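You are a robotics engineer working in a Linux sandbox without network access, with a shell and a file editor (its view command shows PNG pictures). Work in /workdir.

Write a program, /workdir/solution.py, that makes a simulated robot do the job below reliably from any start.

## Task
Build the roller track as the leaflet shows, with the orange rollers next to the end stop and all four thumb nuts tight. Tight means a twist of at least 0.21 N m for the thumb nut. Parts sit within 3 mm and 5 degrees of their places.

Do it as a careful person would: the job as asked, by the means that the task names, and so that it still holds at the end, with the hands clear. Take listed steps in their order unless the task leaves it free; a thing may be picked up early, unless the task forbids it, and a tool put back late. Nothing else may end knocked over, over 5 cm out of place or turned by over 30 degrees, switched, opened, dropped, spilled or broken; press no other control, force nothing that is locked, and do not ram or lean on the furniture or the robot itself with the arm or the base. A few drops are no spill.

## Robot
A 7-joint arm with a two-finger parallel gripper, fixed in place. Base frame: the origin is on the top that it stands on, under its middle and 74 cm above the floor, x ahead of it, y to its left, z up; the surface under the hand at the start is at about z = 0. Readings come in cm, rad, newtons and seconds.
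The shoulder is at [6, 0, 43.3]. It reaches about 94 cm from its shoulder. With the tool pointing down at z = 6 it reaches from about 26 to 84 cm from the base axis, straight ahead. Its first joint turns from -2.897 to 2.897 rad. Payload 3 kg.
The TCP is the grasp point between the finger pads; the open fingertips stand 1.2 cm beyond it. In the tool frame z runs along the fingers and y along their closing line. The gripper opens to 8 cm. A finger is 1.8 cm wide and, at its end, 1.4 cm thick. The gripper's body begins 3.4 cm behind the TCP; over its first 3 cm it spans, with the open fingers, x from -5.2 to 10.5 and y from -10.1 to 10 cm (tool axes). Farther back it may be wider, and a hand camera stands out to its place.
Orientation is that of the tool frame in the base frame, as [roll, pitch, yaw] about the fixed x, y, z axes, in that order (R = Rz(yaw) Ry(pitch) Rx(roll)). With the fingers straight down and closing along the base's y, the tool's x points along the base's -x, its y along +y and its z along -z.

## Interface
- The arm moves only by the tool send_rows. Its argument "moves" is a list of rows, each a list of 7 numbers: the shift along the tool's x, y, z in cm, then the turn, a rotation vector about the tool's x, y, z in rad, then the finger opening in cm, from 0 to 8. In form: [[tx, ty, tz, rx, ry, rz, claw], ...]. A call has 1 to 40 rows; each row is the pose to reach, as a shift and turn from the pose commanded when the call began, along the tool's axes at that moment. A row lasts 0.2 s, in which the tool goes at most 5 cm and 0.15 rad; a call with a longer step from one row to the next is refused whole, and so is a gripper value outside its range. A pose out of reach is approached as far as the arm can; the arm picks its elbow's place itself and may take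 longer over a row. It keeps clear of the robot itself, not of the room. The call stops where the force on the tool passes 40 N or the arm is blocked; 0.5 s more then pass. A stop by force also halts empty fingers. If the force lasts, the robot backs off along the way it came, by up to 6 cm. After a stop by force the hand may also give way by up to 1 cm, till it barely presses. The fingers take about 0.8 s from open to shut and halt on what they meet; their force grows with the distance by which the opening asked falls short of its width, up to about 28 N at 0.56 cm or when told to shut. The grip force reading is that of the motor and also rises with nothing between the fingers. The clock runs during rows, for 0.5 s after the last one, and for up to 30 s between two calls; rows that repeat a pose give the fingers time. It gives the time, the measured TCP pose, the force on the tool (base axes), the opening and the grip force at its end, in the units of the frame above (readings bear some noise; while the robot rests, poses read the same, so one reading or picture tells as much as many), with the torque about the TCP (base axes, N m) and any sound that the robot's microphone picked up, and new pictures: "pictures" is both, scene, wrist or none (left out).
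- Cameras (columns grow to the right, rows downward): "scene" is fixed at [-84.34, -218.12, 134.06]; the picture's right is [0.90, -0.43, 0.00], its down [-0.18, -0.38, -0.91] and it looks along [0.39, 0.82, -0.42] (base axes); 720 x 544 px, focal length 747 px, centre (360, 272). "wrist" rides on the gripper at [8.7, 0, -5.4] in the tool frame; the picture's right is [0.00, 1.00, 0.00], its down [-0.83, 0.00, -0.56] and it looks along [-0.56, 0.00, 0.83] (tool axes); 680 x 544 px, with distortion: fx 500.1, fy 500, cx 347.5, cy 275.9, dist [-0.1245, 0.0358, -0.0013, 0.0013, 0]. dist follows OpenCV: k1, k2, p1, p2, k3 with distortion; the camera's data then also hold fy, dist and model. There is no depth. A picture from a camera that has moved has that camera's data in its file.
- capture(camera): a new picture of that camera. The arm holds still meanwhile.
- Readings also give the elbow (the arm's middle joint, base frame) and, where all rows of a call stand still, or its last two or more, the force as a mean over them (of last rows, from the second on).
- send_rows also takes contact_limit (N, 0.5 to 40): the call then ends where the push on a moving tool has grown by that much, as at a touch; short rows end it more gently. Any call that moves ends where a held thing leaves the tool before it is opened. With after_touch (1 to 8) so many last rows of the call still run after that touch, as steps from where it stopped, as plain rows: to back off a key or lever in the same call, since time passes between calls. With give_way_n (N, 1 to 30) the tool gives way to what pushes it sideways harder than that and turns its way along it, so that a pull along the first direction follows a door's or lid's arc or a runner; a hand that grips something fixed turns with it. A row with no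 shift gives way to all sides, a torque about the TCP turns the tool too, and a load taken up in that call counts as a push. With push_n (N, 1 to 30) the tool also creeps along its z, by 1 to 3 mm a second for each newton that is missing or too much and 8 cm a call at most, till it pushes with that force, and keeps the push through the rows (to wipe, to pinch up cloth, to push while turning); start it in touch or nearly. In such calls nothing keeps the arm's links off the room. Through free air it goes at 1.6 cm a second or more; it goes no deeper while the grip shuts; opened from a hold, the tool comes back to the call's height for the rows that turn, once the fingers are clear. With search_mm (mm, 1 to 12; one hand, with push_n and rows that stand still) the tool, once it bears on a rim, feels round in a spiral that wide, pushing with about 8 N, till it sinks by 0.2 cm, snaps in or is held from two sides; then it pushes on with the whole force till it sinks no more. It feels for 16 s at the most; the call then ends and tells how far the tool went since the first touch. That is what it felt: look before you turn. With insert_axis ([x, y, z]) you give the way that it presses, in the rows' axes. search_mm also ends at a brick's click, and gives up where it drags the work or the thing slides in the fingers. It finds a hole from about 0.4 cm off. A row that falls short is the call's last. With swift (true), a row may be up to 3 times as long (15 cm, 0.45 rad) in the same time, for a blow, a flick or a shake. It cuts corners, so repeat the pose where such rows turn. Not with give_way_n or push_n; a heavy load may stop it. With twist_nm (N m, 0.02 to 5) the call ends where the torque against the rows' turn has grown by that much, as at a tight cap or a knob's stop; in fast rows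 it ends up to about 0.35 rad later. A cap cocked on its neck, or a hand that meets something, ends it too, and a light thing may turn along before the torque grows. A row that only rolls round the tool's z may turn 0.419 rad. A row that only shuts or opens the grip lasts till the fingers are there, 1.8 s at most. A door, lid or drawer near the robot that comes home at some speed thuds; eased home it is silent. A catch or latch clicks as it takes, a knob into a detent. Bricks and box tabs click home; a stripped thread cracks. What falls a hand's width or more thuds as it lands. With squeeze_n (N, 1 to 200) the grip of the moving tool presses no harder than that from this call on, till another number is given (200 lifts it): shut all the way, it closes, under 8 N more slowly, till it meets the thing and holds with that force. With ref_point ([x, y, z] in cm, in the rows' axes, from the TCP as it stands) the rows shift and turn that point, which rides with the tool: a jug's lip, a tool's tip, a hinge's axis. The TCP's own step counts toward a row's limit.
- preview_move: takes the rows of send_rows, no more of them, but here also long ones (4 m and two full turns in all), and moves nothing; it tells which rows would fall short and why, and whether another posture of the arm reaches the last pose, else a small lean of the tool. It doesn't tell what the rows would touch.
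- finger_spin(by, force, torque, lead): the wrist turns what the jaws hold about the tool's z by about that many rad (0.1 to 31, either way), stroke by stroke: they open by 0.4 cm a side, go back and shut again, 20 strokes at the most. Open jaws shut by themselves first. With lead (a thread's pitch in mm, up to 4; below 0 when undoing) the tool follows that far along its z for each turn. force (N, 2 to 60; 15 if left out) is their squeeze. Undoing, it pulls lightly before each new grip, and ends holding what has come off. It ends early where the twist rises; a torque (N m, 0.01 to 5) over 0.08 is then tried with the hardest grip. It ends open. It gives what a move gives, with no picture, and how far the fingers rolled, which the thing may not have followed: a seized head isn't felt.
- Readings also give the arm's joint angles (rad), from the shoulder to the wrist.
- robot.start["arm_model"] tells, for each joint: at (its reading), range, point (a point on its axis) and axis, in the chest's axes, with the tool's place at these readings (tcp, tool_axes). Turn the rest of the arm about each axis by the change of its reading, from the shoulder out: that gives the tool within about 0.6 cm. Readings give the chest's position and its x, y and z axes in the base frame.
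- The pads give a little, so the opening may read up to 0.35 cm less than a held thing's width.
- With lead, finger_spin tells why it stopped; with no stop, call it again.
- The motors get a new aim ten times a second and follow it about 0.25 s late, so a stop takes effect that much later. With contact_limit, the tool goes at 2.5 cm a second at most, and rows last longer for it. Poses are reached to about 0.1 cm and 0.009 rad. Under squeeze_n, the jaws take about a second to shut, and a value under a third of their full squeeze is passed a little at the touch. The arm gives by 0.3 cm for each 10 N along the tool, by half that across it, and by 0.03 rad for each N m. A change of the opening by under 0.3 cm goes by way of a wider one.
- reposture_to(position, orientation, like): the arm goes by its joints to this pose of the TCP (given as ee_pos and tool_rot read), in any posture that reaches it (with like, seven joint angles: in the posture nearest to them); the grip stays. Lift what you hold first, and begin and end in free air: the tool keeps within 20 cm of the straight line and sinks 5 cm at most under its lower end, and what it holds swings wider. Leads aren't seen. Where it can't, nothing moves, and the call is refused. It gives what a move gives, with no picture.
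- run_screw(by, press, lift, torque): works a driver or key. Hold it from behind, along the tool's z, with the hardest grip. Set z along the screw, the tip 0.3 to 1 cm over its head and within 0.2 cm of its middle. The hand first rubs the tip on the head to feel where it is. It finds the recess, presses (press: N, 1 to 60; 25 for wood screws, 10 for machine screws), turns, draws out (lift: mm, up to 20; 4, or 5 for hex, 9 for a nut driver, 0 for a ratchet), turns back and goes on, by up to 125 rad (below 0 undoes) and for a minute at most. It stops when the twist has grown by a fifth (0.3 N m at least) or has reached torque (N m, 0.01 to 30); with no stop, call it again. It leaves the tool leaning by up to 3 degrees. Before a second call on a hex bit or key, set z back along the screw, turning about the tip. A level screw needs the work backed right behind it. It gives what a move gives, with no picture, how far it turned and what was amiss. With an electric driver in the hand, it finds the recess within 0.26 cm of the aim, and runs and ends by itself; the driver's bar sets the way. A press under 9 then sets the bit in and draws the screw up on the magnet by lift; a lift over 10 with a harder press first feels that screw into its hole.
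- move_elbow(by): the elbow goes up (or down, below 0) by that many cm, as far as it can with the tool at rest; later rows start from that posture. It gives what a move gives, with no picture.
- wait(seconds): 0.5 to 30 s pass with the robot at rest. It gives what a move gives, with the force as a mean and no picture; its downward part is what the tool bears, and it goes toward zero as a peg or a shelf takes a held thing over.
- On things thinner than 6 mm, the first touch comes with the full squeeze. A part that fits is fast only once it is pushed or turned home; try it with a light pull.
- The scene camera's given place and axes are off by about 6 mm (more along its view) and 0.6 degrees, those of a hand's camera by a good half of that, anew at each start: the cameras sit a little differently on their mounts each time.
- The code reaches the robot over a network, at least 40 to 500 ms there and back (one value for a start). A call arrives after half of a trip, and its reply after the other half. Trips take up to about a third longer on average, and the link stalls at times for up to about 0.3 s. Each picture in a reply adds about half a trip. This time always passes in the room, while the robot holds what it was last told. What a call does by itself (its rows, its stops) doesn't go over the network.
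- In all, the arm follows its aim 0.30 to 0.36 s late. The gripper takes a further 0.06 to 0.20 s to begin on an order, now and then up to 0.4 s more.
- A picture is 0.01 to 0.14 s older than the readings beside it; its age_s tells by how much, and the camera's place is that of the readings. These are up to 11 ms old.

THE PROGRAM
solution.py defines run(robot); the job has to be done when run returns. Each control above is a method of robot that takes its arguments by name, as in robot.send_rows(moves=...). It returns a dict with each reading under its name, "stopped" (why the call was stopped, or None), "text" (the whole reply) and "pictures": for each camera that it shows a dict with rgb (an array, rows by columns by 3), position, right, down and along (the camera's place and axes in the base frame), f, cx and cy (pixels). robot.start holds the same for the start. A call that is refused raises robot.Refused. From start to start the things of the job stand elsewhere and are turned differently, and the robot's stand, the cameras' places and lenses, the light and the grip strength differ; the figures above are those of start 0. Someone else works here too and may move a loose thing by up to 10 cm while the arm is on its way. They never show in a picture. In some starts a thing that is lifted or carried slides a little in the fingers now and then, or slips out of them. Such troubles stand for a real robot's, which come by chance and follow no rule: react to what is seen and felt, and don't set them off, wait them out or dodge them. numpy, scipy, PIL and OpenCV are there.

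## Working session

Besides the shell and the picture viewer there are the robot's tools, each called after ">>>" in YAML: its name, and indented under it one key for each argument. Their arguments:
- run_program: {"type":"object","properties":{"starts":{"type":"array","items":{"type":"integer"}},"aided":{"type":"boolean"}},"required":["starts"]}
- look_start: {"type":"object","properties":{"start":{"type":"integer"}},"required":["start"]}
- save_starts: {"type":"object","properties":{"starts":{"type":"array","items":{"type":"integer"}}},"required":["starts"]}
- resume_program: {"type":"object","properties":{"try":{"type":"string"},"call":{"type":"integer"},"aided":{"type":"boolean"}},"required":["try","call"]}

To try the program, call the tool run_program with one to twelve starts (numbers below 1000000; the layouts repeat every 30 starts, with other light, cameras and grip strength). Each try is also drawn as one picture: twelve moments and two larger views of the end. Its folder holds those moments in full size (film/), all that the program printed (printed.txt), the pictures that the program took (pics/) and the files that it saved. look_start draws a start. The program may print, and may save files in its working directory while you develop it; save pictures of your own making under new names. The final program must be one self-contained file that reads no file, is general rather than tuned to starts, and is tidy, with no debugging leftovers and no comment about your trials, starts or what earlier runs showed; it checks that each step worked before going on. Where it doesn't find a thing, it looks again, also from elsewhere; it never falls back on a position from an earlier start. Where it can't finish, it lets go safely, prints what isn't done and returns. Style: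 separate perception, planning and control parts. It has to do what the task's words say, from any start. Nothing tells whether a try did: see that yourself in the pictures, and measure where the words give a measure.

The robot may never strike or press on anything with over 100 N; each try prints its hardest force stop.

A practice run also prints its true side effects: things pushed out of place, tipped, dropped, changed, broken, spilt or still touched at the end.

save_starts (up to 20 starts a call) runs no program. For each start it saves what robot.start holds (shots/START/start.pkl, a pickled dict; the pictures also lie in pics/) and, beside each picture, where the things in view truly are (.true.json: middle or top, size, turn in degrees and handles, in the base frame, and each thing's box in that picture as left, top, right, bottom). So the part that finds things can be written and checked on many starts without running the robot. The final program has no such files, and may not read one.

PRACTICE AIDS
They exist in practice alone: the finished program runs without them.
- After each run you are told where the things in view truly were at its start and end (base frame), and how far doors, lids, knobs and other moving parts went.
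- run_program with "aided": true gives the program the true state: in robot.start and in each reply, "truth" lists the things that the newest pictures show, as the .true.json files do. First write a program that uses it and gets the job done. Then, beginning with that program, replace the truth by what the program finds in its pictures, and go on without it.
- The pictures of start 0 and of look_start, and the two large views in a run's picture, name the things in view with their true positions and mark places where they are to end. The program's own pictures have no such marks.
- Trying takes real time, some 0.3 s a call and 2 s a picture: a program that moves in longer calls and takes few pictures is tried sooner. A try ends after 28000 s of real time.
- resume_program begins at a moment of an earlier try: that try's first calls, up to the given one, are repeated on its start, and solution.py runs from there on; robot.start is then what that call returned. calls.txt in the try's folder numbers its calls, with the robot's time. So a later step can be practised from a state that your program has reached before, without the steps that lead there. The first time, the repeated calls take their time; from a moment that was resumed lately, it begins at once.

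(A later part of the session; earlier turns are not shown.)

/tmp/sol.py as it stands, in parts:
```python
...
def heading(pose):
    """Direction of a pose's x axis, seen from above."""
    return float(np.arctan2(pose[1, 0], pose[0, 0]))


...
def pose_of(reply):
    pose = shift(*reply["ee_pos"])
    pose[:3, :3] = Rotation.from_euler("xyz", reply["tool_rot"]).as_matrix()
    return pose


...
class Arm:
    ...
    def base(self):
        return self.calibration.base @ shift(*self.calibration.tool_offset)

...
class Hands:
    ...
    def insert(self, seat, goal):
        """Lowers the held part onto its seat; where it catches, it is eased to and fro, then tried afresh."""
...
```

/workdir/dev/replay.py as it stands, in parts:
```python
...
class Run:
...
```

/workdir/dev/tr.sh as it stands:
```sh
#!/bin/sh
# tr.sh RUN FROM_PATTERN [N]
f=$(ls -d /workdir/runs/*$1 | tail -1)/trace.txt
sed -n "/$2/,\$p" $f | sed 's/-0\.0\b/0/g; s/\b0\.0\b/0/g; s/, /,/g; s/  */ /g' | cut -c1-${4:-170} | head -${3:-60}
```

>>> run_program:
  starts: [4,13,12,20,1,9]
  aided: true

```text
start 4: the program ran to its end; ended at 3643 s after 2549 calls; force stops 6, the hardest at 40 N; side effects: none; picture: runs/021_start4/film.png
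truly, at the start (base frame, cm): steel roller middle [40.5, 44.7, 2.4], turned -90.0 degrees; steel roller middle [40.5, 35.9, 2.4], turned -90.0 degrees; steel roller middle [40.5, 31.4, 2.4], turned -90.0 degrees; steel roller middle [40.5, 27.1, 2.4], turned -90.0 degrees; steel roller middle [40.5, -29.3, 2.4], turned -90.0 degrees; steel roller middle [40.5, -38.1, 2.4], turned -90.0 degrees; steel roller middle [40.5, -42.5, 2.4], turned -90.0 degrees; brake roller middle [40.5, 40.2, 2.4], turned -90.0 degrees; brake roller middle [40.5, -33.8, 2.4], turned -90.0 degrees; red end stop middle [25.5, -34.6, 4.4], turned 0.0 degrees; yellow guide bar middle [19.8, -13.3, 0.9], turned -95.0 degrees; yellow guide bar middle [28.5, 5.3, 0.9], turned -89.0 degrees; thumb nut middle [36.1, 51.5, 0.8], turned -114.0 degrees; thumb nut middle [27.2, 39.9, 0.8], turned 112.0 degrees; thumb nut middle [37.5, 20.7, 0.8], turned 128.0 degrees
truly, at the end (base frame, cm): steel roller middle [40.0, 17.9, 4.2], turned -90.0 degrees; steel roller middle [39.9, -5.1, 4.2], turned -90.0 degrees; steel roller middle [40.0, 4.1, 4.2], turned -90.0 degrees; steel roller middle [39.9, -0.6, 4.2], turned -90.0 degrees; steel roller middle [40.0, 13.3, 4.2], turned -90.0 degrees; steel roller middle [39.9, -9.7, 4.2], turned -90.0 degrees; steel roller middle [40.0, 8.7, 4.2], turned -90.0 degrees; brake roller middle [40.0, -19.0, 4.2], turned 90.0 degrees; brake roller middle [40.1, -14.3, 4.2], turned -90.0 degrees; red end stop middle [40.0, -22.3, 5.8], turned -90.0 degrees; yellow guide bar middle [48.8, -0.5, 5.9], turned -90.0 degrees; yellow guide bar middle [31.3, -0.6, 5.9], turned -90.0 degrees; thumb nut middle [31.3, 15.5, 7.6], turned -167.0 degrees; thumb nut middle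 [48.7, -16.7, 7.6], turned 44.0 degrees; thumb nut middle [48.7, 15.5, 7.6], turned 36.0 degrees; track leaflet middle [63.7, -4.0, 13.3], turned -90.0 degrees
Trouble with the orange roller in notch 9: the orange roller slipped out of the fingers.
Trouble with the guide bar on the far rail: the guide bar slipped out of the fingers.
Trouble with the guide bar on the near rail: there is no clear way for the guide bar.
Trouble with the thumb nut on the left far stud: the thumb nut does not get tight.
Trouble with the thumb nut on the left near stud: the hand has no room to turn the thumb nut.
Trouble with the thumb nut on the left near stud: the thumb nut does not get tight.
Trouble with the thumb nut on the left near stud: the hand has no room to turn the thumb nut.
Trouble with the thumb nut on the left near stud: the hand has no room to turn the thumb nut.
Trouble with the thumb nut on the left near stud: the hand has no room to turn the thumb nut.
Trouble with the thumb nut on the left near stud: the hand has no room to turn the thumb nut.
Trouble with the thumb nut on the left near stud: the hand has no room to turn the thumb nut.
Trouble with the thumb nut on the left near stud: the hand has no room to turn the thumb nut.
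Trouble with the thumb nut on the left near stud: the hand has no room to turn the thumb nut.
Trouble with the thumb nut on the left near stud: the hand has no room to turn the thumb nut.
Trouble with the thumb nut on the left near stud: the hand has no room to turn the thumb nut.
Trouble with the thumb nut on the left near stud: the hand has no room to turn the thumb nut.
Stopped, as the thumb nut on the left near stud could not be fitted. Not done: thumb nut on the left near stud, thumb nut on the right near stud.
built 14, t 3643, real 3381, cpu 107

start 13: the program ran to its end; ended at 2633 s after 1437 calls; force stops 0; side effects: none; picture: runs/021_start13/film.png
truly, at the start (base frame, cm): steel roller middle [40.5, 59.7, 2.4], turned -90.0 degrees; steel roller middle [40.5, 50.9, 2.4], turned -90.0 degrees; steel roller middle [40.5, 46.3, 2.4], turned -90.0 degrees; steel roller middle [40.5, 42.1, 2.4], turned -90.0 degrees; steel roller middle [40.5, -14.3, 2.4], turned -90.0 degrees; steel roller middle [40.5, -23.1, 2.4], turned -90.0 degrees; steel roller middle [40.5, -27.5, 2.4], turned -90.0 degrees; brake roller middle [40.5, 55.1, 2.4], turned -90.0 degrees; brake roller middle [40.5, -18.9, 2.4], turned -90.0 degrees; red end stop middle [25.5, -19.6, 4.4], turned 0.0 degrees; yellow guide bar middle [26.5, 11.6, 0.9], turned -83.0 degrees; thumb nut middle [27.5, 61.0, 0.8], turned 139.0 degrees; thumb nut middle [35.2, 34.3, 0.8], turned -91.0 degrees; thumb nut middle [25.3, 38.9, 0.8], turned -179.0 degrees; track leaflet middle [60.9, 16.7, 13.3], turned -92.0 degrees
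truly, at the end (base frame, cm): steel roller middle [40.0, 28.2, 4.2], turned -90.0 degrees; steel roller middle [40.0, 14.5, 4.2], turned -90.0 degrees; steel roller middle [39.9, 9.9, 4.2], turned -90.0 degrees; steel roller middle [40.1, 5.3, 4.2], turned -90.0 degrees; steel roller middle [39.9, 32.9, 4.2], turned -90.0 degrees; steel roller middle [40.0, 19.1, 4.2], turned -90.0 degrees; steel roller middle [40.0, 23.5, 4.2], turned -90.0 degrees; brake roller middle [40.0, -4.0, 4.2], turned -90.0 degrees; brake roller middle [39.9, 0.7, 4.2], turned -90.0 degrees; red end stop middle [40.0, -7.3, 5.8], turned -90.0 degrees; yellow guide bar middle [48.6, 14.5, 5.9], turned -90.0 degrees; yellow guide bar middle [31.2, 14.5, 5.9], turned -90.0 degrees; thumb nut middle [31.3, 30.5, 7.6], turned 79.0 degrees; thumb nut middle [48.7, 30.5, 7.6], turned 25.0 degrees; thumb nut middle [35.1, 34.3, 0.9], turned -91.0 degrees; thumb nut middle [48.7, -1.7, 7.6], turned 160.0 degrees
Trouble with the steel roller in notch 1: the thumb nut has slid too far in the fingers.
Trouble with the end stop in its slot: the end stop has slid too far in the fingers.
Trouble with the guide bar on the near rail: there is no clear way for the guide bar.
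Trouble with the thumb nut on the left far stud: the hand has no room to turn the thumb nut.
Trouble with the thumb nut on the left far stud: the hand has no room to turn the thumb nut.
Trouble with the thumb nut on the right far stud: the thumb nut is not where it was.
Trouble with the thumb nut on the right far stud: the thumb nut is not where it was.
Trouble with the thumb nut on the right far stud: the thumb nut is not where it was.
Trouble with the thumb nut on the right far stud: the thumb nut is not where it was.
Trouble with the thumb nut on the right far stud: the hand has no room to turn the thumb nut.
Trouble with the thumb nut on the right far stud: the hand has no room to turn the thumb nut.
Trouble with the thumb nut on the left near stud: the hand has no room to turn the thumb nut.
Trouble with the thumb nut on the left near stud: the hand has no room to turn the thumb nut.
Trouble with the thumb nut on the right near stud: the hand cannot get at a thumb nut.
Trouble with the thumb nut on the right near stud: the hand cannot get at a thumb nut.
Trouble with the thumb nut on the right near stud: the hand cannot get at a thumb nut.
Trouble with the thumb nut on the right near stud: the hand cannot get at a thumb nut.
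Trouble with the thumb nut on the right near stud: the hand cannot get at a thumb nut.
Trouble with the thumb nut on the right near stud: the hand cannot get at a thumb nut.
Trouble with the thumb nut on the right near stud: the hand cannot get at a thumb nut.
Trouble with the thumb nut on the right near stud: the hand cannot get at a thumb nut.
Trouble with the thumb nut on the right near stud: the hand cannot get at a thumb nut.
Trouble with the thumb nut on the right near stud: the hand cannot get at a thumb nut.
Trouble with the thumb nut on the right near stud: the hand cannot get at a thumb nut.
Trouble with the thumb nut on the right near stud: the hand cannot get at a thumb nut.
Stopped, as the thumb nut on the right near stud could not be fitted. Not done: thumb nut on the right near stud.
built 15, t 2633, real 2945, cpu 759

start 12: the program ran to its end; ended at 1119 s after 694 calls; force stops 0; side effects: none; picture: runs/021_start12/film.png
truly, at the start (base frame, cm): steel roller middle [70.8, 13.5, 2.4], turned -135.0 degrees; steel roller middle [64.6, 7.3, 2.4], turned -135.0 degrees; steel roller middle [61.4, 4.1, 2.4], turned -135.0 degrees; steel roller middle [58.4, 1.1, 2.4], turned -135.0 degrees; steel roller middle [18.5, -38.8, 2.4], turned -135.0 degrees; steel roller middle [12.3, -45.0, 2.4], turned -135.0 degrees; steel roller middle [9.2, -48.1, 2.4], turned -135.0 degrees; brake roller middle [67.6, 10.3, 2.4], turned -135.0 degrees; brake roller middle [15.3, -42.0, 2.4], turned -135.0 degrees; red end stop middle [4.2, -31.9, 4.4], turned -45.0 degrees; yellow guide bar middle [17.6, -5.8, 0.9], turned -138.0 degrees; yellow guide bar middle [26.1, -5.8, 0.9], turned -134.0 degrees; thumb nut middle [51.6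, 31.9, 0.8], turned -46.0 degrees; thumb nut middle [57.1, 16.9, 0.8], turned 26.0 degrees; thumb nut middle [49.4, 11.8, 0.8], turned 16.0 degrees; thumb nut middle [41.5, 2.3, 0.8], turned 20.0 degrees
truly, at the end (base frame, cm): steel roller middle [48.3, -8.4, 4.2], turned -135.0 degrees; steel roller middle [38.4, -18.1, 4.2], turned -135.0 degrees; steel roller middle [31.9, -24.5, 4.2], turned -135.0 degrees; steel roller middle [35.1, -21.3, 4.2], turned -135.0 degrees; steel roller middle [51.6, -5.1, 4.2], turned -135.0 degrees; steel roller middle [41.7, -14.9, 4.2], turned -135.0 degrees; steel roller middle [45.0, -11.6, 4.2], turned -135.0 degrees; brake roller middle [28.6, -27.8, 4.2], turned -135.0 degrees; brake roller middle [25.5, -31.2, 4.2], turned -135.0 degrees; red end stop middle [23.1, -33.5, 5.8], turned -135.0 degrees; yellow guide bar middle [17.6, -5.8, 0.9], turned -138.0 degrees; yellow guide bar middle [26.4, -6.4, 0.9], turned -134.0 degrees; thumb nut middle [57.1, 16.9, 0.8], turned 26.0 degrees; thumb nut middle [49.4, 11.8, 0.8], turned 16.0 degrees; thumb nut middle [41.5, 2.3, 0.8], turned 20.0 degrees; track leaflet middle [50.5, -39.6, 13.3], turned -135.0 degrees
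Trouble with the end stop in its slot: the end stop does not go onto its seat.
Trouble with the guide bar on the far rail: there is no clear way for the guide bar.
Trouble with the guide bar on the far rail: there is no clear way for the guide bar.
Trouble with the guide bar on the far rail: there is no clear way for the guide bar.
Trouble with the guide bar on the far rail: there is no clear way for the guide bar.
Trouble with the guide bar on the far rail: there is no clear way for the guide bar.
Trouble with the guide bar on the far rail: there is no clear way for the guide bar.
Trouble with the guide bar on the far rail: there is no clear way for the guide bar.
Trouble with the guide bar on the far rail: there is no clear way for the guide bar.
Trouble with the guide bar on the far rail: there is no clear way for the guide bar.
Trouble with the guide bar on the far rail: there is no clear way for the guide bar.
Trouble with the guide bar on the far rail: there is no clear way for the guide bar.
Stopped, as the guide bar on the far rail could not be fitted. Not done: guide bar on the far rail, guide bar on the near rail, thumb nut on the left far stud, thumb nut on the right far stud, thumb nut on the left near stud, thumb nut on the right near stud.
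built 10, t 1119, real 1190, cpu 141

start 20: the program ran to its end; ended at 1470 s after 733 calls; force stops 0; side effects: none; picture: runs/021_start20/film.png
truly, at the start (base frame, cm): steel roller middle [40.5, 44.7, 2.4], turned -90.0 degrees; steel roller middle [40.5, 35.9, 2.4], turned -90.0 degrees; steel roller middle [40.5, 31.4, 2.4], turned -90.0 degrees; steel roller middle [40.5, 27.1, 2.4], turned -90.0 degrees; steel roller middle [40.5, -29.3, 2.4], turned -90.0 degrees; steel roller middle [40.5, -38.1, 2.4], turned -90.0 degrees; steel roller middle [40.5, -42.5, 2.4], turned -90.0 degrees; brake roller middle [40.5, 40.2, 2.4], turned -90.0 degrees; brake roller middle [40.5, -33.8, 2.4], turned -90.0 degrees; red end stop middle [25.5, -34.6, 4.4], turned 0.0 degrees; yellow guide bar middle [20.3, 0.5, 0.9], turned -86.0 degrees; yellow guide bar middle [26.4, -4.7, 0.9], turned -87.0 degrees; thumb nut middle [26.3, 36.8, 0.8], turned 68.0 degrees; thumb nut middle [45.0, 9.7, 0.8], turned 115.0 degrees
truly, at the end (base frame, cm): steel roller middle [40.1, 17.9, 4.2], turned -90.0 degrees; steel roller middle [40.0, 4.1, 4.2], turned -90.0 degrees; steel roller middle [40.0, -0.5, 4.2], turned -90.0 degrees; steel roller middle [39.9, -5.1, 4.2], turned -90.0 degrees; steel roller middle [40.0, 13.3, 4.2], turned -90.0 degrees; steel roller middle [40.0, -9.7, 4.2], turned -90.0 degrees; steel roller middle [40.0, 8.7, 4.2], turned -90.0 degrees; brake roller middle [40.0, -19.0, 4.2], turned -90.0 degrees; brake roller middle [39.9, -14.3, 4.2], turned -90.0 degrees; red end stop middle [40.1, -22.3, 5.8], turned -90.0 degrees; yellow guide bar middle [20.4, -5.7, 0.9], turned -89.0 degrees; yellow guide bar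 middle [26.4, -4.7, 0.9], turned -87.0 degrees; thumb nut middle [26.3, 36.8, 0.8], turned 68.0 degrees; track leaflet middle [63.8, -6.5, 13.3], turned -90.0 degrees
Trouble with the steel roller in notch 1: the thumb nut is not where it was.
Trouble with the guide bar on the far rail: there is no clear way for the guide bar.
Trouble with the guide bar on the far rail: there is no clear way for the guide bar.
Trouble with the guide bar on the far rail: there is no clear way for the guide bar.
Trouble with the guide bar on the far rail: the guide bar slipped out of the fingers.
Trouble with the guide bar on the far rail: there is no clear way for the guide bar.
Trouble with the guide bar on the far rail: there is no clear way for the guide bar.
Trouble with the guide bar on the far rail: there is no clear way for the guide bar.
Trouble with the guide bar on the far rail: there is no clear way for the guide bar.
Trouble with the guide bar on the far rail: there is no clear way for the guide bar.
Stopped, as the guide bar on the far rail could not be fitted. Not done: guide bar on the far rail, guide bar on the near rail, thumb nut on the left far stud, thumb nut on the right far stud, thumb nut on the left near stud, thumb nut on the right near stud.
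built 10, t 1470, real 1437, cpu 236

start 1: the program ran to its end; ended at 2352 s after 1401 calls; force stops 0; side effects: none; picture: runs/021_start1/film.png
truly, at the start (base frame, cm): steel roller middle [40.5, 69.7, 2.4], turned -90.0 degrees; steel roller middle [40.5, 60.9, 2.4], turned -90.0 degrees; steel roller middle [40.5, 56.4, 2.4], turned -90.0 degrees; steel roller middle [40.5, 52.1, 2.4], turned -90.0 degrees; steel roller middle [40.5, -4.3, 2.4], turned -90.0 degrees; steel roller middle [40.5, -13.1, 2.4], turned -90.0 degrees; steel roller middle [40.5, -17.5, 2.4], turned -90.0 degrees; brake roller middle [40.5, 65.2, 2.4], turned -90.0 degrees; brake roller middle [40.5, -8.8, 2.4], turned -90.0 degrees; red end stop middle [25.5, -9.6, 4.4], turned 0.0 degrees; yellow guide bar middle [16.8, 19.6, 0.9], turned -98.0 degrees; yellow guide bar middle [27.7, 25.6, 0.9], turned -91.0 degrees; thumb nut middle [22.9, 72.8, 0.8], turned -152.0 degrees; thumb nut middle [24.8, 66.0, 0.8], turned 26.0 degrees; thumb nut middle [28.1, 60.4, 0.8], turned 55.0 degrees; thumb nut middle [22.0, 47.6, 0.8], turned -59.0 degrees
truly, at the end (base frame, cm): steel roller middle [40.0, 42.9, 4.2], turned -90.0 degrees; steel roller middle [40.0, 19.9, 4.2], turned -90.0 degrees; steel roller middle [40.0, 29.1, 4.2], turned -90.0 degrees; steel roller middle [39.9, 24.4, 4.2], turned -90.0 degrees; steel roller middle [40.0, 38.3, 4.2], turned -90.0 degrees; steel roller middle [40.0, 15.3, 4.2], turned -90.0 degrees; steel roller middle [40.0, 33.7, 4.2], turned -90.0 degrees; brake roller middle [40.0, 10.7, 4.2], turned -90.0 degrees; brake roller middle [40.0, 6.0, 4.2], turned -90.0 degrees; red end stop middle [40.0, 2.8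, 5.8], turned -90.0 degrees; yellow guide bar middle [48.7, 24.5, 5.9], turned -90.0 degrees; yellow guide bar middle [31.3, 24.4, 5.9], turned -90.0 degrees; thumb nut middle [48.7, 40.5, 7.6], turned 170.0 degrees; thumb nut middle [48.7, 8.3, 7.6], turned -47.0 degrees; thumb nut middle [31.3, 40.5, 7.6], turned -7.0 degrees; thumb nut middle [31.3, 8.3, 7.6], turned -123.0 degrees
Trouble with the guide bar on the near rail: there is no clear way for the guide bar.
Trouble with the thumb nut on the left far stud: the hand has no room to turn the thumb nut.
Trouble with the thumb nut on the right far stud: the hand has no room to turn the thumb nut.
Trouble with the thumb nut on the right far stud: the hand has no room to turn the thumb nut.
Trouble with the thumb nut on the left near stud: the hand has no room to turn the thumb nut.
Trouble with the thumb nut on the left near stud: the hand has no room to turn the thumb nut.
Trouble with the thumb nut on the left near stud: the hand has no room to turn the thumb nut.
Trouble with the thumb nut on the right near stud: the hand has no room to turn the thumb nut.
Trouble with the thumb nut on the right near stud: the hand has no room to turn the thumb nut.
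Trouble with the thumb nut on the right near stud: the hand has no room to turn the thumb nut.
Trouble with the thumb nut on the right near stud: the hand has no room to turn the thumb nut.
Trouble with the thumb nut on the right near stud: the hand has no room to turn the thumb nut.
The roller track is built.
built 16, t 2351, real 2140, cpu 82

start 9: the program ran to its end; ended at 589 s after 396 calls; force stops 0; side effects: none; picture: runs/021_start9/film.png
truly, at the start (base frame, cm): steel roller middle [40.5, 44.7, 2.4], turned -90.0 degrees; steel roller middle [40.5, 35.9, 2.4], turned -90.0 degrees; steel roller middle [40.5, 31.4, 2.4], turned -90.0 degrees; steel roller middle [40.5, 27.1, 2.4], turned -90.0 degrees; steel roller middle [40.5, -29.3, 2.4], turned -90.0 degrees; steel roller middle [40.5, -38.1, 2.4], turned -90.0 degrees; steel roller middle [40.5, -42.5, 2.4], turned -90.0 degrees; brake roller middle [40.5, 40.2, 2.4], turned -90.0 degrees; brake roller middle [40.5, -33.8, 2.4], turned -90.0 degrees; red end stop middle [25.5, -34.6, 4.4], turned 0.0 degrees; yellow guide bar middle [18.7, 2.0, 0.9], turned -99.0 degrees; yellow guide bar middle [26.2, -4.3, 0.9], turned -91.0 degrees; thumb nut middle [45.8, 10.7, 0.8], turned -76.0 degrees; track leaflet middle [60.1, 1.2, 13.3], turned -89.0 degrees
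truly, at the end (base frame, cm): steel roller middle [40.5, 44.7, 2.4], turned -90.0 degrees; steel roller middle [40.5, 35.9, 2.4], turned -90.0 degrees; steel roller middle [40.5, 31.4, 2.4], turned -90.0 degrees; steel roller middle [40.5, 27.1, 2.4], turned -90.0 degrees; steel roller middle [40.5, -29.3, 2.4], turned -90.0 degrees; steel roller middle [40.5, -38.1, 2.4], turned -90.0 degrees; steel roller middle [40.5, -42.5, 2.4], turned -90.0 degrees; brake roller middle [40.5, 40.2, 2.4], turned -90.0 degrees; brake roller middle [40.5, -33.8, 2.4], turned -90.0 degrees; red end stop middle [25.5, -34.6, 4.4], turned 0.0 degrees; yellow guide bar middle [18.7, 2.0, 0.9], turned -99.0 degrees; yellow guide bar middle [26.2, -4.3, 0.9], turned -91.0 degrees; thumb nut middle [16.7, 42.4, 0.8], turned 161.0 degrees; thumb nut middle [14.0, 35.6, 0.8], turned 78.0 degrees; thumb nut middle [27.8, 25.4, 0.8], turned 112.0 degrees; thumb nut middle [34.8, 21.0, 0.8], turned -65.0 degrees
Trouble with the steel roller in notch 1: the thumb nut slipped out of the fingers.
Trouble with the steel roller in notch 1: the thumb nut has slid too far in the fingers.
Trouble with the steel roller in notch 1: the thumb nut has slid too far in the fingers.
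Trouble with the steel roller in notch 1: the thumb nut has slid too far in the fingers.
Trouble with the steel roller in notch 1: the thumb nut has slid too far in the fingers.
Trouble with the steel roller in notch 1: the thumb nut has slid too far in the fingers.
Trouble with the steel roller in notch 1: the thumb nut has slid too far in the fingers.
Trouble with the steel roller in notch 1: the thumb nut has slid too far in the fingers.
Trouble with the steel roller in notch 1: the thumb nut has slid too far in the fingers.
Trouble with the steel roller in notch 1: the thumb nut has slid too far in the fingers.
Trouble with the steel roller in notch 1: the thumb nut has slid too far in the fingers.
Trouble with the steel roller in notch 1: the thumb nut has slid too far in the fingers.
Stopped, as the steel roller in notch 1 could not be fitted. Not done: steel roller in notch 1, steel roller in notch 2, steel roller in notch 3, steel roller in notch 4, steel roller in notch 5, steel roller in notch 6, steel roller in notch 7, orange roller in notch 8, orange roller in notch 9, end stop in its slot, guide bar on the far rail, guide bar on the near rail, thumb nut on the left far stud, thumb nut on the right far stud, thumb nut on the left near stud, thumb nut on the right near stud.
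built 0, t 589, real 644, cpu 53
```

```bash
cd /workdir; dev/tr.sh 021_start1 'ADVANCE guide bar on the far' 130 200
```

```text
[ 503 c271] ADVANCE guide bar on the far rail
[ 512 c273] creep False left [0.13,-0.02,-0.02] F [-0.5,-0.3,-0.2] T [-0.03,-0.02,-0.03]
[ 517 c276] leaflet leaflet [13.76,5.76,0] y-0.00 s1.00
[ 517 c276] ADVANCE guide bar on the far rail
[ 517 c276] take guide b [-23.19,-4.76,0.79] y1.43 s0.99 grip [11.5,0,-0.7,0,0,0] 4.2 -> guide bar on the far rail
[ 524 c280] again True p74 d [-0.01,-0.02,0.04,0,0] s1.00 err [0.03,0.07,0.1]
[ 530 c283] creep False left [0.02,0.02,0.13] F [-0.4,-0.2,-0.1] T [-0.03,-0.02,-0.01]
[ 531 c284] grip True 2.2 38.0 [-21.62,6.61,1.41]
[ 535 c288] held p75 d [0.022,-0.018,-0.008,-0.003] err [-0.04,-0.03,0.04]
[ 544 c292] held p76 d [-0.007,-0.016,0.057,-0.001] err [0,0.02,0.17]
[ 556 c297] creep True left [-0.09,-0.01,-0.32] F [0.9,-1.0,0.4] T [0.29,0.03,0.02]
[ 556 c298] held p77 d [0.024,0.016,0.014,0.003] err [0.07,-0.01,0.14]
[ 556 c298] add guide b [8.7,0,5.9] y1.57 s1.00
[ 556 c298] let go at [8.76,0.04,5.88]
[ 560 c301] confirm guide bar on the far rail True p78 [([0.04,-0.04,0.01,0,0,0],0.8)] err [0.01,-0.05,0.17]
[ 560 c301] ADVANCE guide bar on the near rail
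[ 560 c301] drag guide b [-12.25,1.2,0.87] y1.56 s1.00 [-12.25,1.2,2.97] [-2.0,0,0]
[ 566 c304] again True p79 d [0,0.02,0.07,0,0] s1.00 err [0.03,0.05,0.21]
[ 574 c309] creep True left [0.05,0.03,-0.41] F [-0.1,0.4,0.1] T [0.01,0.04,-0.03]
[ 576 c310] rub False [-14.18,1.24,2.85] F [3.5,-0.5,9.3]
[ 577 c311] search ['guide bar'] [-14.27,1.2,0.94]
[ 587 c318] add guide b [-14.1,1.22,0.87] y1.49 s1.00
[ 587 c318] ADVANCE guide bar on the near rail
[ 587 c318] drag guide b [-14.1,1.22,0.87] y1.49 s1.00 [-14.1,1.22,2.97] [-1.0,0,0]
[ 598 c322] again True p83 d [0,0.04,0.02,0,0] s1.00 err [-0.03,0.07,0.17]
[ 604 c325] creep True left [0,0.04,-0.46] F [-0.2,-0.4,0.5] T [-0.02,-0.01,0.03]
[ 605 c326] rub False [-14.99,1.26,2.84] F [4.2,0.8,11.6]
[ 607 c327] search ['guide bar'] [-15.14,1.22,0.9]
[ 617 c334] add guide b [-15.06,1.29,0.87] y1.47 s1.00
[ 617 c334] ADVANCE guide bar on the near rail
[ 617 c334] take guide b [-15.06,1.29,0.87] y1.47 s1.00 grip [10.0,0,-1.0,-0.07,0,0] 3.0 -> guide bar on the near rail
[ 635 c339] again True p87 d [-0.03,0.05,0.04,0,0] s1.00 err [-0.01,0.01,0.17]
[ 640 c342] creep False left [0,0.08,0.07] F [-0.3,-0.2,0.8] T [0.01,0,-0.01]
[ 642 c343] grip True 2.19 37.4 [-14.12,11.14,1.82]
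[ 646 c347] held p88 d [0.008,-0.073,-0.163,-0.023] err [0.01,0.07,0.13]
[ 646 c347] !! carry Trouble there is no clear way for the guide bar
[ 646 c347] PUT BACK
[ 647 c349] held p89 d [0.002,0.013,-0.082,-0.001] err [0,0.02,0.16]
[ 653 c351] creep True left [0.09,0.02,-0.31] F [-1.2,-0.2,0.4] T [0.01,0.02,-0.03]
[ 653 c351] let go at [-15.17,1.24,0.96]
[ 656 c353] search ['guide bar'] [-15.56,1.45,6.91]
[ 675 c363] add guide b [-15.14,1.25,0.86] y1.47 s1.00
[ 675 c363] ADVANCE guide bar on the near rail
[ 675 c363] take guide b [-15.14,1.25,0.86] y1.47 s1.00 grip [10.0,0,-1.0,-0.07,0,0] 3.0 -> guide bar on the near rail
[ 693 c368] again True p93 d [-0.01,0.03,0.03,0,0] s1.00 err [0.03,-0.02,0.15]
[ 698 c371] creep False left [-0.04,0.01,0] F [0.3,-0.7,0.6] T [0.01,-0.01,0]
[ 700 c372] grip True 2.2 37.5 [-14.11,11.16,1.87]
[ 704 c376] held p94 d [0.001,-0.017,0.005,-0.001] err [0.09,-0.03,0.17]
[ 709 c380] held p95 d [0.002,0.022,-0.087,-0.005] err [0.02,0.05,0.18]
[ 717 c382] creep True left [-0.05,0.04,-0.35] F [-0.9,-0.3,0.7] T [0.03,-0.01,-0.03]
[ 717 c383] held p96 d [0.013,-0.039,-0.021,-0.005] err [0.09,0.02,0.11]
[ 717 c383] add guide b [-8.7,0,5.9] y1.57 s1.00
[ 717 c383] let go at [-8.62,-0.02,5.94]
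[ 721 c386] confirm guide bar on the near rail True p97 [([-0.04,0,0.02,0,0,0],0.88)] err [0.01,0.04,0.17]
[ 721 c386] ADVANCE thumb nut on the left far stud
[ 721 c386] take thumb n [-17.07,48.4,0.76] y0.00 s0.93 grip [0,0,-0.7,0,0,-1.57] 5.0 -> thumb nut on the left far stud
[ 727 c389] again True p98 d [0.01,-0.01,0.01,0,0] s0.92 err [0.02,0.03,0.13]
[ 732 c392] creep False left [0.13,-0.07,-0.01] F [-1.0,0.2,-0.7] T [0.02,0,-0.03]
[ 734 c393] grip True 2.58 38.4 [-17.2,48.45,1.45]
[ 738 c397] held p99 d [0.012,0.004,0.067,0] err [0.06,0.02,0.2]
[ 747 c402] held p100 d [-0.008,0.023,-0.033,0] err [-0.05,0.07,0.18]
[ 754 c404] hole True [8.64,16.12,8.23] F [-0.4,-0.2,0.1] stopped in row 5: it sank and bears again,or is held from two sides; the commanded pose is now the measured one
[ 762 c406] creep True left [0,0,0.6] F [0.5,-0.8,-0.7] T [-0.02,0.01,-0.02]
[ 762 c406] add thumb n [8.7,16.1,7.6] y1.57 s1.00
[ 771 c412] roll 0.90 False z 8.33 tw 0.02 F [2.7,3.1,-2.7] q7 -1.76
[ 784 c418] roll 5.10 False z 8.24 tw 0.01 F [-0.9,0.8,-0.3] q7 0.90
[ 794 c425] roll 1.50 False z 8.37 tw -0.02 F [-0.4,-3.3,1.4] q7 1.42
[ 809 c431] roll 5.10 False z 8.26 tw 0.01 F [-0.5,0.6,0.2] q7 1.16
[ 820 c437] roll 0.30 False z 8.33 tw 0.04 F [0,2.8,-1.3] q7 -3.05
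[ 830 c443] roll 5.10 False z 8.34 tw 0.06 F [-2.5,-1.4,0.7] q7 0.92
[ 840 c448] roll 1.80 False z 8.30 tw 0.02 F [-2.5,-0.4,0] q7 -1.75
[ 848 c453] !! tighten_nut Trouble the hand has no room to turn the thumb nut
[ 848 c453] let go at [8.65,16.1,7.7]
[ 851 c455] ADVANCE thumb nut on the left far stud
[ 874 c463] roll 5.10 False z 8.31 tw 0.04 F [-2.3,-0.1,0.8] q7 0.87
[ 884 c469] roll 0.30 False z 8.33 tw 0.02 F [-0.6,0.7,0] q7 -3.15
[ 894 c476] roll 0.30 False z 8.30 tw 0.06 F [0.4,0.2,0.4] q7 -3.15
[ 904 c482] roll 5.10 False z 8.25 tw -0.03 F [-3.7,1.9,0.1] q7 0.88
[ 915 c488] roll 3.30 False z 8.29 tw -0.00 F [3.8,-1.4,0.4] q7 1.61
[ 930 c497] roll 1.20 False z 8.35 tw 0.08 F [-1.3,-0.2,3.2] q7 -1.80
[ 931 c498] roll 0.09 False z 8.35 tw 0.14 F [-0.1,-0.7,1.3] q7 -1.73
[ 932 c499] roll 0.09 False z 8.35 tw 0.21 F [-2.2,-1.4,3.5] q7 -1.66
[ 934 c500] roll 0.09 False z 8.35 tw 0.23 F [0.2,-3.8,0.3] q7 -1.58
[ 935 c501] roll 0.09 False z 8.35 tw 0.23 F [-0.3,-1.9,2.9] q7 -1.50
[ 936 c502] roll 0.09 False z 8.34 tw 0.28 F [1.3,-0.2,1.5] q7 -1.43
[ 937 c503] roll 0.09 False z 8.34 tw 0.44 F [-0.1,-3.0,0.8] q7 -1.36
[ 939 c505] roll 0.09 False z 8.33 tw 0.49 F [0.4,-5.3,0.3] q7 -1.28
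[ 941 c507] roll 0.09 False z 8.33 tw 0.48 F [-0.9,-3.2,-0.1] q7 -1.20
[ 943 c508] let go at [8.66,16.11,7.68]
[ 946 c511] confirm thumb nut on the left far stud True p101 [([-0.08,-0.05,0.11,0,0,0],0.92)] err [0,0.05,0.17]
[ 946 c511] ADVANCE thumb nut on the right far stud
[ 946 c511] take thumb n [-15.21,41.55,0.75] y0.00 s0.92 grip [0,0,-0.7,0,0,0.79] 5.0 -> thumb nut on the right far stud
[ 951 c514] again True p102 d [0.02,-0.02,0.01,0,0] s0.98 err [-0.01,-0.02,0.14]
[ 956 c517] creep False left [-0.03,-0.01,-0.05] F [0.8,0.1,-0.6] T [0,0.01,0.02]
[ 958 c518] grip True 2.53 38.0 [-15.15,41.55,1.53]
[ 962 c522] held p103 d [0.008,0,0.047,0] err [0.01,0.03,0.18]
[ 972 c526] held p104 d [0,0.04,-0.004,0] err [0.07,0.01,0.17]
[ 980 c528] hole True [8.7,-16.11,8.23] F [0.9,1.6,0.4] stopped in row 5: it sank and bears again,or is held from two sides; the commanded pose is now the measured one
[ 987 c530] creep True left [0,0,0.6] F [0.2,-1.6,0] T [0.05,-0.05,-0.02]
[ 987 c530] add thumb n [8.7,-16.1,7.6] y-1.05 s1.00
[ 998 c537] roll 1.50 False z 8.28 tw 0.04 F [0.7,0.8,-0.1] q7 1.44
[1005 c542] !! tighten_nut Trouble the hand has no room to turn the thumb nut
[1005 c542] let go at [8.64,-16.13,7.58]
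[1008 c544] ADVANCE thumb nut on the right far stud
[1025 c550] roll 5.10 False z 8.22 tw 0.04 F [-3.9,-0.1,-0.5] q7 0.43
[1034 c555] !! tighten_nut Trouble the hand has no room to turn the thumb nut
[1034 c555] let go at [8.63,-16.06,7.68]
[1038 c557] ADVANCE thumb nut on the right far stud
[1054 c563] roll 4.50 False z 8.22 tw 0.03 F [0.1,-0.9,-1.2] q7 1.57
[1064 c569] roll 0.60 False z 8.34 tw 0.02 F [-3.3,-0.7,1.2] q7 0.89
[1076 c575] roll 0.90 False z 8.36 tw 0.04 F [0.8,-0.1,-0.1] q7 -2.43
[1088 c582] roll 5.10 False z 8.36 tw 0.00 F [1.5,-3.2,2.7] q7 0.69
[1101 c589] roll 0.90 False z 8.36 tw 0.03 F [-0.6,0.3,0.8] q7 -2.42
[1110 c595] roll 0.90 False z 8.32 tw -0.03 F [-0.3,-1.9,-0.1] q7 -2.42
[1123 c601] roll 5.10 False z 8.30 tw 0.06 F [0,2.1,-0.1] q7 0.70
[1137 c607] roll 5.10 False z 8.31 tw 0.03 F [-1.0,1.8,-0.3] q7 0.70
[1151 c616] roll 0.90 False z 8.31 tw -0.01 F [2.9,-0.2,0.5] q7 -2.40
[1163 c623] roll 5.10 True z 8.29 tw -0.26 F [-1.5,-1.5,-0.2] q7 0.62
[1175 c630] roll 5.10 True z 8.35 tw -0.24 F [1.3,2.2,-0.1] q7 -3.34
[1181 c635] roll 5.10 True z 8.34 tw -0.08 F [0.4,1.4,0.6] q7 -3.29
[1188 c640] roll 5.10 True z 8.32 tw -0.19 F [1.7,1.1,0.4] q7 -3.12
[1195 c646] roll 5.10 True z 8.33 tw -0.08 F [2.0,1.2,1.1] q7 -3.36
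[1204 c653] roll 5.10 True z 8.40 tw -0.20 F [-0.9,0.6,0.8] q7 -3.09
[1214 c661] roll 0.90 True z 8.36 tw -0.20 F [-0.9,0.5,0.4] q7 -3.36
[1223 c669] roll 0.90 True z 8.30 tw -0.08 F [-1.8,1.5,1.0] q7 -3.33
[1231 c675] roll 0.90 True z 8.35 tw -0.19 F [1.7,0.3,-0.1] q7 -3.09
[1238 c680] roll 5.10 True z 8.35 tw -0.05 F [-0.5,-2.0,0] q7 -3.33
[1244 c684] roll 5.10 True z 8.34 tw -0.04 F [1.5,-1.6,-0.1] q7 -3.09
[1251 c689] roll 5.10 True z 8.32 tw -0.04 F [-0.3,1.3,-0.6] q7 -3.37
[1258 c694] roll 0.90 True z 8.33 tw -0.19 F [-0.1,0.9,1.6] q7 -3.03
```

```bash
cd /workdir; cat > /tmp/t5.py <<'EOF'
import sys; sys.path.insert(0,'/workdir/dev')
from replay import *
r=Run('021_start1')
print([t for t in r.pics[101]['truth'] if 'nut' in t['name']][:1])
def show(a,b):
  for l in r.log:
    if l['tag']=='call' and a<=l['call']<=b:
        o=l['o']; P=r.base@pose_of(o); kw=l['kw']
        print(l['call'],'%.1f'%o['t'],l['name'][:4],(np.round(kw['moves'][0],2)[[2,5,6]].tolist(),kw['moves'][1]) if 'moves' in kw else '',kw.get('twist_nm',''),'hd %.3f'%heading(P),'Tz %.2f'%o['torque'][2],'gap',o['finger_gap'],o['finger_force'],(o['stopped'] or '')[:90])
show(494,508); show(620,648)
EOF
python /tmp/t5.py
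```

```text
[{'name': 'thumb nut', 'centre': [48.7, 40.5, 7.6], 'size': [2.8, 2.8, 1.6], 'yaw': 170.0, 'tilt': 0, 'foot_top_z': [6.8, 8.4]}]
494 926.0 send ([0.02, 0.0, 3.6], 1)  hd 1.065 Tz 0.00 gap 3.6 0.0 
495 927.1 send ([0.02, 0.0, 3.6], 1)  hd 1.054 Tz -0.02 gap 3.6 0.0 
496 928.6 send ([0.0, 0.0, 0.0], 2)  hd 1.056 Tz -0.05 gap 2.63 38.0 
497 930.3 send ([0.02, 1.2, 0.0], 4) 0.2 hd -0.145 Tz 0.08 gap 2.63 38.3 
498 931.4 send ([0.0, 0.09, 0.0], 1)  hd -0.227 Tz 0.14 gap 2.63 38.3 
499 932.4 send ([0.0, 0.09, 0.0], 1)  hd -0.314 Tz 0.21 gap 2.63 38.2 
500 933.6 send ([0.0, 0.09, 0.0], 1)  hd -0.401 Tz 0.23 gap 2.63 38.0 
501 934.7 send ([0.0, 0.09, 0.0], 1)  hd -0.494 Tz 0.23 gap 2.63 37.7 
502 935.8 send ([0.0, 0.09, 0.0], 1)  hd -0.580 Tz 0.28 gap 2.63 38.3 
503 936.8 send ([0.0, 0.09, 0.0], 1)  hd -0.668 Tz 0.44 gap 2.64 38.5 
504 938.0 wait   hd -0.676 Tz 0.22 gap 2.64 37.6 
505 939.1 send ([0.0, 0.09, 0.0], 1)  hd -0.754 Tz 0.49 gap 2.64 37.3 
506 940.3 wait   hd -0.766 Tz 0.17 gap 2.64 37.7 
507 941.4 send ([0.0, 0.09, 0.0], 1)  hd -0.845 Tz 0.48 gap 2.71 38.5 
508 942.6 wait   hd -0.856 Tz 0.29 gap 2.71 37.8 
620 1156.0 send ([0.02, -0.0, 3.6], 2)  hd 1.138 Tz -0.02 gap 3.64 0.1 
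621 1157.1 send ([0.02, -0.0, 3.6], 1)  hd 1.138 Tz 0.02 gap 3.64 0.1 
622 1158.5 send ([0.0, 0.0, 0.0], 2)  hd 1.138 Tz 0.05 gap 2.5 37.6 
623 1162.8 send ([0.08, 5.1, 0.0], 16) 0.2 hd 2.485 Tz -0.26 gap 2.5 37.8 stopped in row 16: the torque grew by the amount asked; the commanded pose is now the meas
624 1164.2 send ([0.0, 0.0, 3.6], 1)  hd 2.505 Tz 0.01 gap 3.62 0.0 
625 1165.5 send ([-0.06, 0.0, 3.6], 2)  hd 2.505 Tz 0.03 gap 3.62 0.0 
626 1169.6 send ([-0.0, -5.1, 3.6], 16)  hd 1.325 Tz 0.03 gap 3.62 0.0 
627 1170.9 send ([-0.0, -0.0, 3.6], 2)  hd 1.319 Tz 0.03 gap 3.62 0.2 
628 1171.9 send ([0.01, -0.0, 3.6], 1)  hd 1.319 Tz -0.02 gap 3.62 0.1 
629 1173.6 send ([0.0, 0.0, 0.0], 2)  hd 1.319 Tz -0.08 gap 2.71 37.8 
630 1174.7 send ([0.08, 5.1, 0.0], 16) 0.2 hd 1.253 Tz -0.24 gap 2.65 37.6 stopped in row 2: the torque grew by the amount asked; the commanded pose is now the measu
631 1176.0 send ([0.0, 0.0, 3.6], 1)  hd 1.269 Tz -0.02 gap 3.58 0.1 
632 1177.0 send ([-0.0, 0.0, 3.6], 1)  hd 1.269 Tz 0.00 gap 3.58 0.0 
633 1178.1 send ([0.0, 0.0, 3.6], 1)  hd 1.260 Tz -0.01 gap 3.58 0.0 
634 1179.8 send ([0.0, 0.0, 0.0], 2)  hd 1.260 Tz -0.03 gap 2.69 37.7 
635 1180.9 send ([0.08, 5.1, 0.0], 16) 0.2 hd 1.208 Tz -0.08 gap 2.52 38.4 stopped in row 2: the torque grew by the amount asked; the commanded pose is now the measu
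636 1182.2 send ([0.0, 0.0, 3.6], 1)  hd 1.213 Tz 0.06 gap 3.61 0.0 
637 1183.5 send ([-0.01, -0.0, 3.6], 2)  hd 1.213 Tz 0.01 gap 3.61 0.1 
638 1184.7 send ([-0.01, -0.0, 3.6], 2)  hd 1.213 Tz 0.00 gap 3.61 0.2 
639 1186.2 send ([0.0, 0.0, 0.0], 2)  hd 1.213 Tz 0.02 gap 2.55 38.2 
640 1187.5 send ([0.08, 5.1, 0.0], 16) 0.2 hd 1.014 Tz -0.19 gap 2.55 37.8 stopped in row 3: the torque grew by the amount asked; the commanded pose is now the measu
641 1188.8 send ([0.0, 0.0, 3.6], 1)  hd 1.032 Tz 0.00 gap 3.65 0.1 
642 1190.0 send ([-0.03, -0.0, 3.6], 2)  hd 1.032 Tz -0.01 gap 3.65 0.1 
643 1191.1 send ([-0.0, -0.3, 3.6], 1)  hd 1.334 Tz -0.01 gap 3.65 0.0 
644 1192.4 send ([-0.02, 0.0, 3.6], 2)  hd 1.332 Tz 0.02 gap 3.65 0.0 
645 1194.1 send ([0.0, 0.0, 0.0], 2)  hd 1.332 Tz 0.13 gap 2.72 37.7 
646 1195.2 send ([0.08, 5.1, 0.0], 16) 0.2 hd 1.281 Tz -0.08 gap 2.63 38.3 stopped in row 2: the torque grew by the amount asked; the commanded pose is now the measu
647 1196.4 send ([0.0, 0.0, 3.6], 1)  hd 1.307 Tz 0.01 gap 3.64 0.0 
648 1197.7 send ([-0.03, -0.0, 3.6], 2)  hd 1.307 Tz 0.02 gap 3.64 0.2 
```

```bash
cd /workdir; for s in 4 13 1; do echo == $s; grep -h 'roll\|confirm thumb\|STOP' runs/021_start$s/trace.txt | grep -v roller | awk '{ if ($0 ~ /roll 0.09/) { for(i=1;i<=NF;i++) if($i=="tw") printf "%s ", $(i+1) } else if ($0 ~ /confirm/) print "CONFIRM"; else if ($0 ~ /STOP/) printf "STOP "; else if ($0 ~ /True/) printf "T|"; else printf "." }' | cut -c1-700; echo; done; grep -h 'grip True' runs/021_start*/trace.txt | awk '{print $(NF-3)}' | sort -n | uniq | tr '\n' ' ' | cut -c1-300; grep -n STOP runs/021_start4/trace.txt | cut -c1-200
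```

```text
== 4
..........T|T|T|T|T|T|T|T|T|T|T|T|T|T|T|T|T|T|T|T|T|T|T|T|T|T|T|T|T|T|T|T|T|T|T|T|T|T|T|T|T|0.38 CONFIRM
..........T|T|T|0.36 0.41 0.32 0.24 0.27 0.19 0.07 0.10 0.15 0.43 T|T|.0.43 CONFIRM
................................T|T|T|T|T|T|T|T|T|T|T|T|T|T|T|T|T|T|T|T|T|T|T|T|T|T|T|T|T|T|T|T|T|T|T|T|T|T|T|T|T|T|T|T|T|T|T|T|T|T|T|T|.0.18 0.12 T|T|T|T|.0.18 0.14 0.11 T|T|T|T|T|T|T|T|T|T|T|.0.15 0.15 0.10 0.05 T|T|T|T|.0.21 0.32 0.23 0.21 0.04 T|T|.0.25 0.21 0.06 T|.0.18 0.16 0.10 T|T|T|T|.0.18 0.13 0.05 T|T|T|.0.22 0.16 0.03 T|T|T|T|T|T|T|T|T|T|T|T|T|T|T|T|T|.0.20 0.13 0.10 0.00 T|T|T|T|T|T|T|0.25 0.20 0.11 0.12 0.02 T|T|T|0.39 0.42 0.32 0.30 0.20 0.15 0.03 T|.0.04 T|T|T|T|T|T|T|T|T|T|0.21 0.08 T|0.28 0.31 0.26 0.26 0.21 0.09 0.07 T|T|T|T|T|.0.23 0.08 T|T|T|T|T|T|T|T|T|T|T|T|T|T|T|T|T|T|T|.0.18 0.06 T|T|T|T|.0.17 0.14 T|T|T|T|T|T|T|T|T|T|.0.14 0.11 T|T|T|T|T|T|.0.30 0.16 0.15 0.09 T|T|T

== 13
...............T|T|T|T|T|T|T|T|T|T|T|T|T|T|T|T|.0.26 0.40 0.32 0.53 CONFIRM
..............T|T|T|T|T|T|T|T|T|T|T|T|T|T|T|0.49 0.46 0.34 0.19 0.11 0.03 T|T|T|T|T|T|0.46 0.36 0.37 0.24 0.20 0.12 -0.04 T|0.45 0.35 CONFIRM
..............T|T|T|T|T|T|T|T|T|T|T|T|T|T|0.48 0.24 0.37 CONFIRM

== 1
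.............0.14 0.21 0.23 0.23 0.28 0.44 0.49 0.48 CONFIRM
...........T|T|T|T|T|T|T|T|T|T|T|T|T|T|T|T|T|T|T|T|T|T|T|T|T|T|T|T|T|T|T|0.74 CONFIRM
............T|T|T|T|T|T|T|T|T|T|T|T|T|T|T|T|T|T|T|T|T|T|T|T|T|T|T|T|T|T|T|T|T|T|T|T|T|T|T|T|T|T|0.77 CONFIRM
..........T|T|T|T|T|T|T|T|T|T|T|T|T|T|T|.0.19 0.01 T|.CONFIRM

21.1 21.6 21.7 21.8 22.0 22.1 22.2 22.3 22.5 22.6 25.3 25.7 25.8 25.9 26.0 26.1 26.3 26.5 26.6 28.6 28.7 28.8 28.9 29.0 29.1 29.3 29.4 33.5 33.6 33.8 33.9 34.0 34.1 34.2 34.3 34.4 37.4 37.5 37.7 37.8 37.9 38.0 38.1 38.2 38.4 41.4 41.5 41.7 41.9 42.0 42.2 42.3 42.4 42.5 
```

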